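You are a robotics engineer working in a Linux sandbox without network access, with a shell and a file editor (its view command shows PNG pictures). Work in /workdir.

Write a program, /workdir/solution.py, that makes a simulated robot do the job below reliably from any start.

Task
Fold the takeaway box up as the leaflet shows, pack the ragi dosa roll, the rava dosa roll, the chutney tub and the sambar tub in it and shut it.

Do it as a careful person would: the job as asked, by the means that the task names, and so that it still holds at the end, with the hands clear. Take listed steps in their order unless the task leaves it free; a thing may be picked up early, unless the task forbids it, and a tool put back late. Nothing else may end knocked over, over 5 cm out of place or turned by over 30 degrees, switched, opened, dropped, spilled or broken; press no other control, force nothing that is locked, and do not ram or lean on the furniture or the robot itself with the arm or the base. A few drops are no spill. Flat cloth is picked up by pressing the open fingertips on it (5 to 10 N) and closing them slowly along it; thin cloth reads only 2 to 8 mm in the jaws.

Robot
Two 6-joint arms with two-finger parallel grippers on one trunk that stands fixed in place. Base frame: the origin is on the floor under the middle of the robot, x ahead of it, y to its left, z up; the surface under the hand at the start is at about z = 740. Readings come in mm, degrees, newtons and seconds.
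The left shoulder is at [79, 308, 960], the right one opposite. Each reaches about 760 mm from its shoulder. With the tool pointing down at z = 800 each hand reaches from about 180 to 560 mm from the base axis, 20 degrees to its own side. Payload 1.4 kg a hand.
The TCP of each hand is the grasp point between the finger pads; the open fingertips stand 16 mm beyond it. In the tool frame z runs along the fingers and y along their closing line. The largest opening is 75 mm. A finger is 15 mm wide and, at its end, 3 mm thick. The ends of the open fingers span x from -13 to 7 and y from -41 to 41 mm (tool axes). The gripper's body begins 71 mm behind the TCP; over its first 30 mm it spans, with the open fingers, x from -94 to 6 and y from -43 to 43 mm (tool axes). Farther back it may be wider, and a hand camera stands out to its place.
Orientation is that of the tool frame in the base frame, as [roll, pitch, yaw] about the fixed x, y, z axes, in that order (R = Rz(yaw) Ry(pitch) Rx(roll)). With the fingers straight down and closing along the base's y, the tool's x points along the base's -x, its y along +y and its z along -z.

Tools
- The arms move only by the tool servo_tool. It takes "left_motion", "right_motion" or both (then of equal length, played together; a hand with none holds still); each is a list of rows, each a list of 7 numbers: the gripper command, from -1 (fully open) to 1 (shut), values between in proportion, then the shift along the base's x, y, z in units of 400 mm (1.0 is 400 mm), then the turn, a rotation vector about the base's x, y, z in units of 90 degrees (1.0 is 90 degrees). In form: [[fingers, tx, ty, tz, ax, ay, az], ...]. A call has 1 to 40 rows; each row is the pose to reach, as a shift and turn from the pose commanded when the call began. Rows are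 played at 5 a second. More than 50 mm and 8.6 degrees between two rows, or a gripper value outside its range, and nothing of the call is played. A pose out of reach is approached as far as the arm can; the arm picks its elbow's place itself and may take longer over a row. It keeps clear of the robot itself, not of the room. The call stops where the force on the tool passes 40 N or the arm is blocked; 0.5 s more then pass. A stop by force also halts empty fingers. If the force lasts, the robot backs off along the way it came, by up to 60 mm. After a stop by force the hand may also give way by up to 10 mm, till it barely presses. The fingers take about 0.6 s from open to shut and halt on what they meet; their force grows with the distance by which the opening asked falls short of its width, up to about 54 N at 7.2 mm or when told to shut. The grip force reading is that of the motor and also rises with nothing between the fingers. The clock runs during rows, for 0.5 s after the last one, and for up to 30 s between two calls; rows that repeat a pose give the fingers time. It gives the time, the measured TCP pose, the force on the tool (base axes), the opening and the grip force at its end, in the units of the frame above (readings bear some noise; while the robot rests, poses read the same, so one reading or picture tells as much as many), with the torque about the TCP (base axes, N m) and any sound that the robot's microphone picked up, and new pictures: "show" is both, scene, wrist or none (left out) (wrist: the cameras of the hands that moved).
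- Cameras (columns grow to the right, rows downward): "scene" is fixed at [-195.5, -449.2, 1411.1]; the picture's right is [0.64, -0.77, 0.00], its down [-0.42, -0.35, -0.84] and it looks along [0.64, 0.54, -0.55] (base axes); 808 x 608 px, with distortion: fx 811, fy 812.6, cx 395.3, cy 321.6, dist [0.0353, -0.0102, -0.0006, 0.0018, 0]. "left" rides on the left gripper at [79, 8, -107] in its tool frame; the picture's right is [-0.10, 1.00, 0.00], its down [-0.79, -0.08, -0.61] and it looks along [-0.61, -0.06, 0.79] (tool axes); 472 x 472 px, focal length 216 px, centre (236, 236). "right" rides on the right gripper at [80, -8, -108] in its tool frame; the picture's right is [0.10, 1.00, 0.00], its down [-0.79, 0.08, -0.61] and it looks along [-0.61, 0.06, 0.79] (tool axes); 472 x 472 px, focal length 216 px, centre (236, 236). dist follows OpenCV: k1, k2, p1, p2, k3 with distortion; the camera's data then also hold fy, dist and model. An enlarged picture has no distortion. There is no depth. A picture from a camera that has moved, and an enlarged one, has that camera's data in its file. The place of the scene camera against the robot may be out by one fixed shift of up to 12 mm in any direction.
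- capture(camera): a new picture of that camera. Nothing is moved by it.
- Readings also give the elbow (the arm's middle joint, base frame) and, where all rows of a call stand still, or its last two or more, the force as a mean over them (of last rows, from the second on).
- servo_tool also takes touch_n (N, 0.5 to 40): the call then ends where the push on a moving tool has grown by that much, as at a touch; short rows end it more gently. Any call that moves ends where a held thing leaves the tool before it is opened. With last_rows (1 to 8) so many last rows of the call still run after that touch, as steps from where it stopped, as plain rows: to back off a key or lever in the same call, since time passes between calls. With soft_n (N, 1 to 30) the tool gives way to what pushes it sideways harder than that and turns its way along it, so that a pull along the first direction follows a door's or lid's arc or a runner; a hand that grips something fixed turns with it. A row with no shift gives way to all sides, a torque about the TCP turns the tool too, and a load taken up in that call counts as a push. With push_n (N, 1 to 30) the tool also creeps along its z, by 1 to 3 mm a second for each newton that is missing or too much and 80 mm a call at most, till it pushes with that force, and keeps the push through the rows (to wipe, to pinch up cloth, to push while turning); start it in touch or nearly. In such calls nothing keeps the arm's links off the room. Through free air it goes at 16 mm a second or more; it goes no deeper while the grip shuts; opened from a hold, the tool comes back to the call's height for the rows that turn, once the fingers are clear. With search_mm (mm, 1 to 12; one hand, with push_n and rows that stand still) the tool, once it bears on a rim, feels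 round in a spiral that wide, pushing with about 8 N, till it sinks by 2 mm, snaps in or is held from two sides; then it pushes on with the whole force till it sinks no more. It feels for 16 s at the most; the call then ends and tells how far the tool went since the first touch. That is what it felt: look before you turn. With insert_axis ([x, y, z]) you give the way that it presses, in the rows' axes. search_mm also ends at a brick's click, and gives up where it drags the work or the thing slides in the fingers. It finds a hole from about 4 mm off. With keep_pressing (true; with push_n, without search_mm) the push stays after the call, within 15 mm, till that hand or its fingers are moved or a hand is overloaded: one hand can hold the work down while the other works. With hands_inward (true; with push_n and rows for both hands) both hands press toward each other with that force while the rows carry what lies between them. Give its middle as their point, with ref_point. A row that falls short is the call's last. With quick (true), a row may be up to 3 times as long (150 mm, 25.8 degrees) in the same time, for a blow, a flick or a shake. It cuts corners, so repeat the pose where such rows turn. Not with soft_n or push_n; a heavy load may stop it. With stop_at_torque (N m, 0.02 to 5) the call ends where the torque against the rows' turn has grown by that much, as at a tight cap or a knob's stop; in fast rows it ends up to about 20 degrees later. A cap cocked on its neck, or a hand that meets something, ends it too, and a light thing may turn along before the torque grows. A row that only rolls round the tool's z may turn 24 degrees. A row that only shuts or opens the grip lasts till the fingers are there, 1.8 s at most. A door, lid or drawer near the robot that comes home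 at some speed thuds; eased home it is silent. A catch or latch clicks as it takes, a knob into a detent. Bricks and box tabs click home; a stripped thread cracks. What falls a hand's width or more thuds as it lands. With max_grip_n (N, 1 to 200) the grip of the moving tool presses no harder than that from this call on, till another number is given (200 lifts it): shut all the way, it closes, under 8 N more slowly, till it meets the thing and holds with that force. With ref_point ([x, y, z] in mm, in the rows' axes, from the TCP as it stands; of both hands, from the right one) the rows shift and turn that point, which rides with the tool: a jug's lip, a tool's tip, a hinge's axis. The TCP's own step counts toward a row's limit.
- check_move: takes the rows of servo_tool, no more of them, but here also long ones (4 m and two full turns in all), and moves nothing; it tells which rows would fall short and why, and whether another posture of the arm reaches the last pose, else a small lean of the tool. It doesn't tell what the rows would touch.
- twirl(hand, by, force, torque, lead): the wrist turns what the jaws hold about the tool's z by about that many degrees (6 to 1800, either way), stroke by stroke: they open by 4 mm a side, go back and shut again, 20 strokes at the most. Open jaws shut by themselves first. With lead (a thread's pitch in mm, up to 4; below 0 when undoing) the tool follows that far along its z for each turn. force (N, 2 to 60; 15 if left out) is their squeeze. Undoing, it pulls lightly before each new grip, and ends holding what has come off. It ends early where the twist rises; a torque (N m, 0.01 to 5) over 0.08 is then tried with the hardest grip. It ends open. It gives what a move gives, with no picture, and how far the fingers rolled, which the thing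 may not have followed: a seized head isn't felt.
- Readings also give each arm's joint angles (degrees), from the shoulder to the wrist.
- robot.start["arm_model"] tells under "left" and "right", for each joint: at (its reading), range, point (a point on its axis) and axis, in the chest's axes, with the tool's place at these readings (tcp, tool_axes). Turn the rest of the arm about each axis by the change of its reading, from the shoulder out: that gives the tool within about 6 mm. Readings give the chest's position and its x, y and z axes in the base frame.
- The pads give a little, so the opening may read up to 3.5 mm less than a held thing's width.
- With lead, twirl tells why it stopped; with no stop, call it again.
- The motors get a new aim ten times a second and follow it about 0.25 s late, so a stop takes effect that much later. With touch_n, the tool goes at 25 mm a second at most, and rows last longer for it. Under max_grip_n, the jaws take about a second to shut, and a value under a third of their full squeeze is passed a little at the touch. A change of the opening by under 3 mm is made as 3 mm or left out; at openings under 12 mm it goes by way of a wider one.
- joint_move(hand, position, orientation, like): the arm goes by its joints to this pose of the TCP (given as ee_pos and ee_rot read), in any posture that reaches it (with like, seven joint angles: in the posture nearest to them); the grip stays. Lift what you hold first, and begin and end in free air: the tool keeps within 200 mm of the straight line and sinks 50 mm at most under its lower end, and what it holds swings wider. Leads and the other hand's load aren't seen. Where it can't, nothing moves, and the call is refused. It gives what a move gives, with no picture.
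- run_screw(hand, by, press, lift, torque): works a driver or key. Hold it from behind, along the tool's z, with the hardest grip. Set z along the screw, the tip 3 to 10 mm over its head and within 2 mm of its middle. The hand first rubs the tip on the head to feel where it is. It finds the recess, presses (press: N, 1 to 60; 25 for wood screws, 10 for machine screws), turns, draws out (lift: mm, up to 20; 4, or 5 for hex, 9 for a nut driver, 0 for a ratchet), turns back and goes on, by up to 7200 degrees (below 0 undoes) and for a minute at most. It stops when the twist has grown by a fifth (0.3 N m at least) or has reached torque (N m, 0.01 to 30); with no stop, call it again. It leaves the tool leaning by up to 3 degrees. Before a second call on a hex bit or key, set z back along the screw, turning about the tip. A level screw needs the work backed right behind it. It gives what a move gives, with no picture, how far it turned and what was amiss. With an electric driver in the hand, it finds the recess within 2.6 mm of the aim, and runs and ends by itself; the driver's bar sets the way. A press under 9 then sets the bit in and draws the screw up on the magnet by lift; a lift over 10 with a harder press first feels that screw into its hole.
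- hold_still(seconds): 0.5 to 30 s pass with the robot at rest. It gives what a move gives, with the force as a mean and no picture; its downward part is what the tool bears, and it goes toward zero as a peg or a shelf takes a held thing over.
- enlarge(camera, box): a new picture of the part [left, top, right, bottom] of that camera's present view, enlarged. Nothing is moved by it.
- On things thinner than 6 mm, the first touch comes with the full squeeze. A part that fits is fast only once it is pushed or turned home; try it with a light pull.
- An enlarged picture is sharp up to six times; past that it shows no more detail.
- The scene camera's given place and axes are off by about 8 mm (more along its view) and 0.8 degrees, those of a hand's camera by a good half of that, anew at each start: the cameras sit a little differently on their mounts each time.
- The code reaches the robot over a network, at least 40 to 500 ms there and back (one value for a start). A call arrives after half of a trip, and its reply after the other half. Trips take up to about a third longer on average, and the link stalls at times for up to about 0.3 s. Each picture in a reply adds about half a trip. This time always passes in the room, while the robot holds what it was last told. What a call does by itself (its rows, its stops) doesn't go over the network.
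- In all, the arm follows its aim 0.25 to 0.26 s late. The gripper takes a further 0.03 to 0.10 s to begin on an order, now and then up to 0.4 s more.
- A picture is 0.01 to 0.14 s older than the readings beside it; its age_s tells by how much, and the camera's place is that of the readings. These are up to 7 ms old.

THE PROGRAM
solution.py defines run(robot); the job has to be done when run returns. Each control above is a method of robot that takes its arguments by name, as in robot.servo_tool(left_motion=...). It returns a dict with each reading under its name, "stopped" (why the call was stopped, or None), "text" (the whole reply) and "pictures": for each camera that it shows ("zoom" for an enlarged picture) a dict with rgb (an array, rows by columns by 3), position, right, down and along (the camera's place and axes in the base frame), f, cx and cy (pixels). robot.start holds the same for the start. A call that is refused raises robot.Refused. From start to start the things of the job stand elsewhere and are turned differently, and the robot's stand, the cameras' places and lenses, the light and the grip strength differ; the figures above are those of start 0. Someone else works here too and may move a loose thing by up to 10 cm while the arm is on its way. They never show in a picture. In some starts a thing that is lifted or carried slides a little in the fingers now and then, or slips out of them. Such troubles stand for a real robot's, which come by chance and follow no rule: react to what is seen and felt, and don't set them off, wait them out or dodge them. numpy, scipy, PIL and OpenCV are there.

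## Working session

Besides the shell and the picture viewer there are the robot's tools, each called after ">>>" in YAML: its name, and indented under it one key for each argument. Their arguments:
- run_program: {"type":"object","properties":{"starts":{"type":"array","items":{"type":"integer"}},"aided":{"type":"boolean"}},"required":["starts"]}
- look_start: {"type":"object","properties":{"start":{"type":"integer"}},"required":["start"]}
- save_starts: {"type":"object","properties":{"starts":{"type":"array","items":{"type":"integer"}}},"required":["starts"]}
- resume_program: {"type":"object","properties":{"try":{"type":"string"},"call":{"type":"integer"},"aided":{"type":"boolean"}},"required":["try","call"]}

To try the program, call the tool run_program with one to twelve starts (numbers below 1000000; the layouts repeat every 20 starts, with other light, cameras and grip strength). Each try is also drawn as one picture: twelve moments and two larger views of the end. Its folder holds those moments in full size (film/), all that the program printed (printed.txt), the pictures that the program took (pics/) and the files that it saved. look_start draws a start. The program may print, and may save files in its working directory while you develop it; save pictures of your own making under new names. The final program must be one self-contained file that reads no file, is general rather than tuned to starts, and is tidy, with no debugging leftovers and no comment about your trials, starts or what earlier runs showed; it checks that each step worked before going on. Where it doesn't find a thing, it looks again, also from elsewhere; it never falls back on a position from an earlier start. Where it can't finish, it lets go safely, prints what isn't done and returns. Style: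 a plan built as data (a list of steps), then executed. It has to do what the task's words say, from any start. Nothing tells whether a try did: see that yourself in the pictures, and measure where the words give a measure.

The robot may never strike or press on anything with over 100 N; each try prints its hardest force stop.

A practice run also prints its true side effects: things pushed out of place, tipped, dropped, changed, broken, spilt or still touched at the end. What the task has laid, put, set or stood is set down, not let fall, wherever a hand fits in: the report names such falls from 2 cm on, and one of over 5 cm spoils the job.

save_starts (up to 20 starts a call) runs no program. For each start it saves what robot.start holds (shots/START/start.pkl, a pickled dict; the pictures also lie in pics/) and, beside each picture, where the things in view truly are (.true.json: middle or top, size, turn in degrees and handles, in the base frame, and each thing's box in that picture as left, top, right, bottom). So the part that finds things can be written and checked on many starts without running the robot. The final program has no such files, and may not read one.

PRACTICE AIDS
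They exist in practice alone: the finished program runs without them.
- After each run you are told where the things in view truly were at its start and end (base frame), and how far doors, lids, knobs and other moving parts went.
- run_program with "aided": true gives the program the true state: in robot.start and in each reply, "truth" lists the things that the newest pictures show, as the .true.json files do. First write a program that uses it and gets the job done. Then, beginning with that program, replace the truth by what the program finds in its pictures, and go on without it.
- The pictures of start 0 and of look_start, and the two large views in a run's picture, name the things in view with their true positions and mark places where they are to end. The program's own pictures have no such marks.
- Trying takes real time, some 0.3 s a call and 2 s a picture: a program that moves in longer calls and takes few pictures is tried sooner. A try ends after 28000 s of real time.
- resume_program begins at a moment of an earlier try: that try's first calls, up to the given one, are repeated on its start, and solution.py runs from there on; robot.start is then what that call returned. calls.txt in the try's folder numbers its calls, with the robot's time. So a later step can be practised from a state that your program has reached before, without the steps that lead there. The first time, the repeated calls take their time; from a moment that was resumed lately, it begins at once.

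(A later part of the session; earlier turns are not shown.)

View /workdir/tmp/m.png

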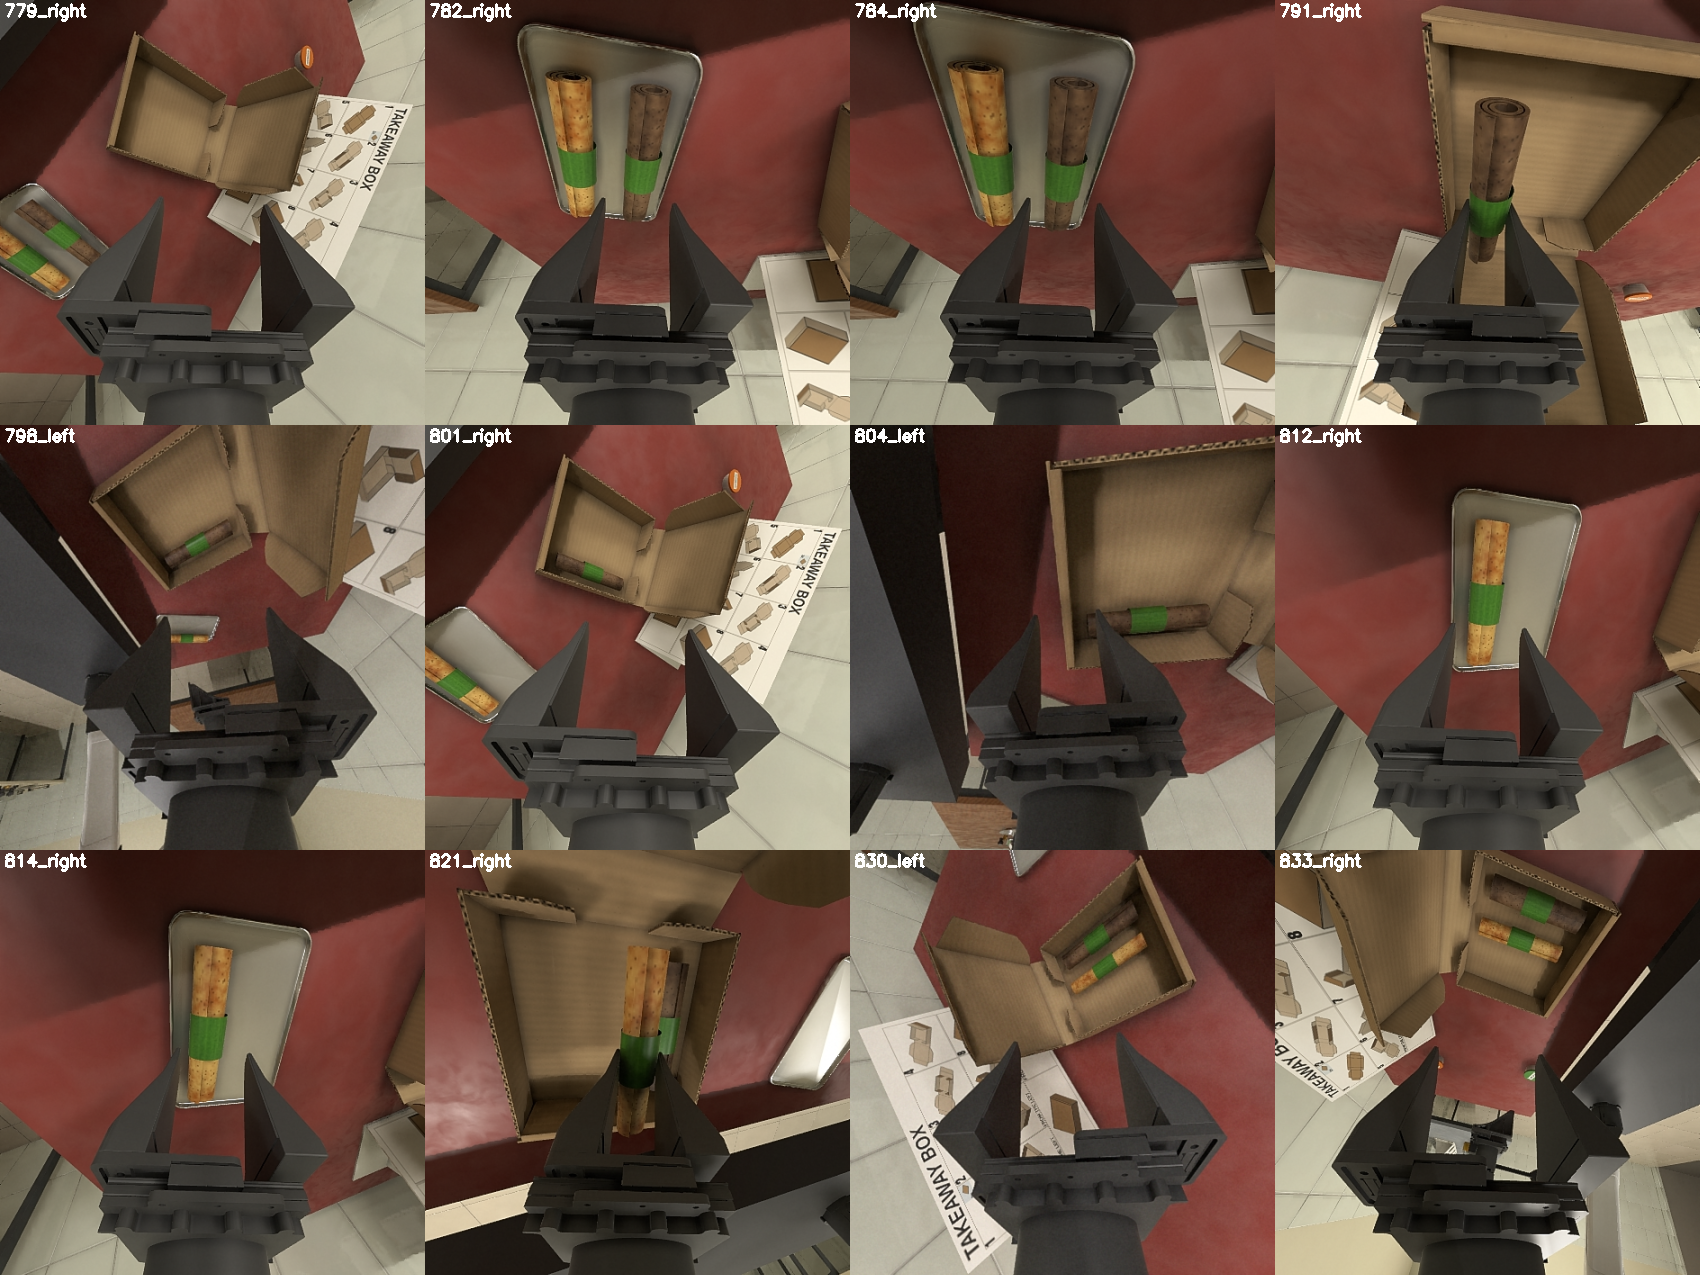

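```bash
cd /workdir && sed -n '782,792p;812,822p' runs/116_start236/calls.txt && printf 'def run(robot):\n    print({k: robot.start.get(k) for k in ("t", "right_width", "right_finger_force", "right_ee_pos")})\n' > solution.py
```

```text
782 1480.4 s capture
783 1481.8 s servo_tool
784 1483.2 s servo_tool
785 1485.0 s servo_tool
786 1486.5 s servo_tool
787 1491.3 s servo_tool
788 1494.2 s servo_tool
789 1494.2 s capture
790 1497.0 s servo_tool
791 1500.9 s servo_tool
792 1501.0 s capture
812 1541.9 s servo_tool
813 1542.0 s capture
814 1545.6 s servo_tool
815 1553.9 s servo_tool
816 1554.0 s capture
817 1555.4 s servo_tool
818 1557.2 s servo_tool
819 1558.5 s servo_tool
820 1559.9 s servo_tool
821 1561.1 s servo_tool
822 1564.4 s servo_tool
```

>>> resume_program:
  try: "116_start236"
  call: 787

```text
start 236: the program ran to its end; ended at 1491 s after 0 calls; force stops 1, the hardest at 43 N; side effects: parcel roll broken; picture: runs/117_start236/film.png
truly, at the start (base frame, mm): takeaway box middle [391.0, 134.0, 741.0], turned 169.0 degrees; ragi dosa roll middle [312.0, -281.0, 756.0], turned -106.0 degrees; takeaway box inside top [391.0, 132.0, 743.0], turned 169.0 degrees; rava dosa roll middle [293.0, -338.0, 756.0], turned -109.0 degrees; chutney tub middle [237.0, 361.0, 754.0], turned 75.0 degrees; sambar tub middle [566.0, 421.0, 754.0], turned -52.0 degrees; takeaway box right front ear middle [299.0, 277.0, 741.0], turned to -0.0 degrees (shut 90.0, open 0.0); takeaway box right side middle [275.0, 157.0, 741.0], turned to 0.0 degrees (shut 90.0, open 0.0); takeaway box right lid wing middle [237.0, -85.0, 741.0], turned to 0.0 degrees (shut 90.0, open 0.0); takeaway box front wall middle [415.0, 255.0, 741.0], turned to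 -0.0 degrees (shut 90.0, open 0.0); takeaway box wall top middle [421.0, 284.0, 741.0], turned to -0.0 degrees (shut 90.0, open 0.0); takeaway box lid middle [343.0, -103.0, 741.0], turned to 0.0 degrees (shut 90.0, open 0.0); takeaway box right back ear middle [251.0, 37.0, 741.0], turned to 0.0 degrees (shut 90.0, open 0.0); takeaway box inner wall middle [427.0, 313.0, 741.0], turned to -0.0 degrees (shut 90.0, open 0.0); takeaway box back wall middle [367.0, 13.0, 741.0], turned to -0.0 degrees (shut 90.0, open 0.0); takeaway box lid flap middle [321.0, -214.0, 741.0], turned to 0.0 degrees (shut 90.0, open 0.0)
truly, at the end (base frame, mm): takeaway box middle [356.0, 2.0, 741.0], turned -100.0 degrees; ragi dosa roll middle [347.0, -54.0, 755.0], turned -100.0 degrees; takeaway box inside top [358.0, 2.0, 743.0], turned -100.0 degrees; rava dosa roll middle [360.0, -7.0, 755.0], turned 81.0 degrees; chutney tub middle [409.0, 43.0, 757.0], turned 15.0 degrees; sambar tub middle [566.0, 421.0, 754.0], turned -52.0 degrees; steel dosa platter middle [300.0, -319.0, 744.0], turned -110.0 degrees; takeaway box right lid wing middle [468.0, -115.0, 876.0], turned to 64.9 degrees (shut 90.0, open 0.0); takeaway box left side middle [372.0, 92.0, 768.0], turned to 90.3 degrees (shut 90.0, open 0.0); takeaway box left front ear middle [275.0, 80.0, 768.0], turned to 89.6 degrees (shut 90.0, open 0.0); takeaway box right side middle [340.0, -88.0, 768.0], turned to 89.1 degrees (shut 90.0, open 0.0); takeaway box right front ear middle [253.0, -43.0, 768.0], turned to 89.6 degrees (shut 90.0, open 0.0); takeaway box right back ear middle [437.0, -76.0, 768.0], turned to 89.0 degrees (shut 90.0, open 0.0); takeaway box left lid wing middle [500.0, 70.0, 876.0], turned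 to 76.1 degrees (shut 90.0, open 0.0); takeaway box wall top middle [264.0, 19.0, 795.0], turned to 88.1 degrees (shut 90.0, open 0.0); takeaway box front wall middle [261.0, 19.0, 768.0], turned to 89.5 degrees (shut 90.0, open 0.0)
truly, parts that move: takeaway box right front ear turns from 90 (shut) to 0 (open) degrees: -0 at the start, -69.7 to 162.5 on the way, 89.6 at the end; takeaway box right side turns from 90 (shut) to 0 (open) degrees: 0 at the start, 0 to 160.7 on the way, 89.1 at the end; takeaway box right lid wing turns from 90 (shut) to 0 (open) degrees: 0 at the start, 0 to 131.9 on the way, 64.9 at the end; takeaway box front wall turns from 90 (shut) to 0 (open) degrees: -0 at the start, -0.1 to 90.5 on the way, 89.5 at the end; takeaway box wall top turns from 90 (shut) to 0 (open) degrees: -0 at the start, -0 to 98.2 on the way, 88.1 at the end; takeaway box lid turns from 90 (shut) to 0 (open) degrees: 0 at the start, -1.7 to 78.8 on the way, 35.9 at the end; takeaway box right back ear turns from 90 (shut) to 0 (open) degrees: 0 at the start, -76.6 to 162.1 on the way, 89 at the end; takeaway box inner wall turns from 90 (shut) to 0 (open) degrees: -0 at the start, -0 to 112.3 on the way, 91.1 at the end
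{'t': 1491.3, 'right_width': 74.9, 'right_finger_force': 0.2, 'right_ee_pos': [279.8, -398.2, 915.5]}
```

```bash
cd /workdir && cp final_v2.py solution.py
```

```text
(no output)
```

```bash
cd /workdir && cmp solution.py runs/116_start239/solution.py && python3 -m py_compile solution.py && echo "solution.py is the file that was tried"
```

```text
solution.py is the file that was tried
```

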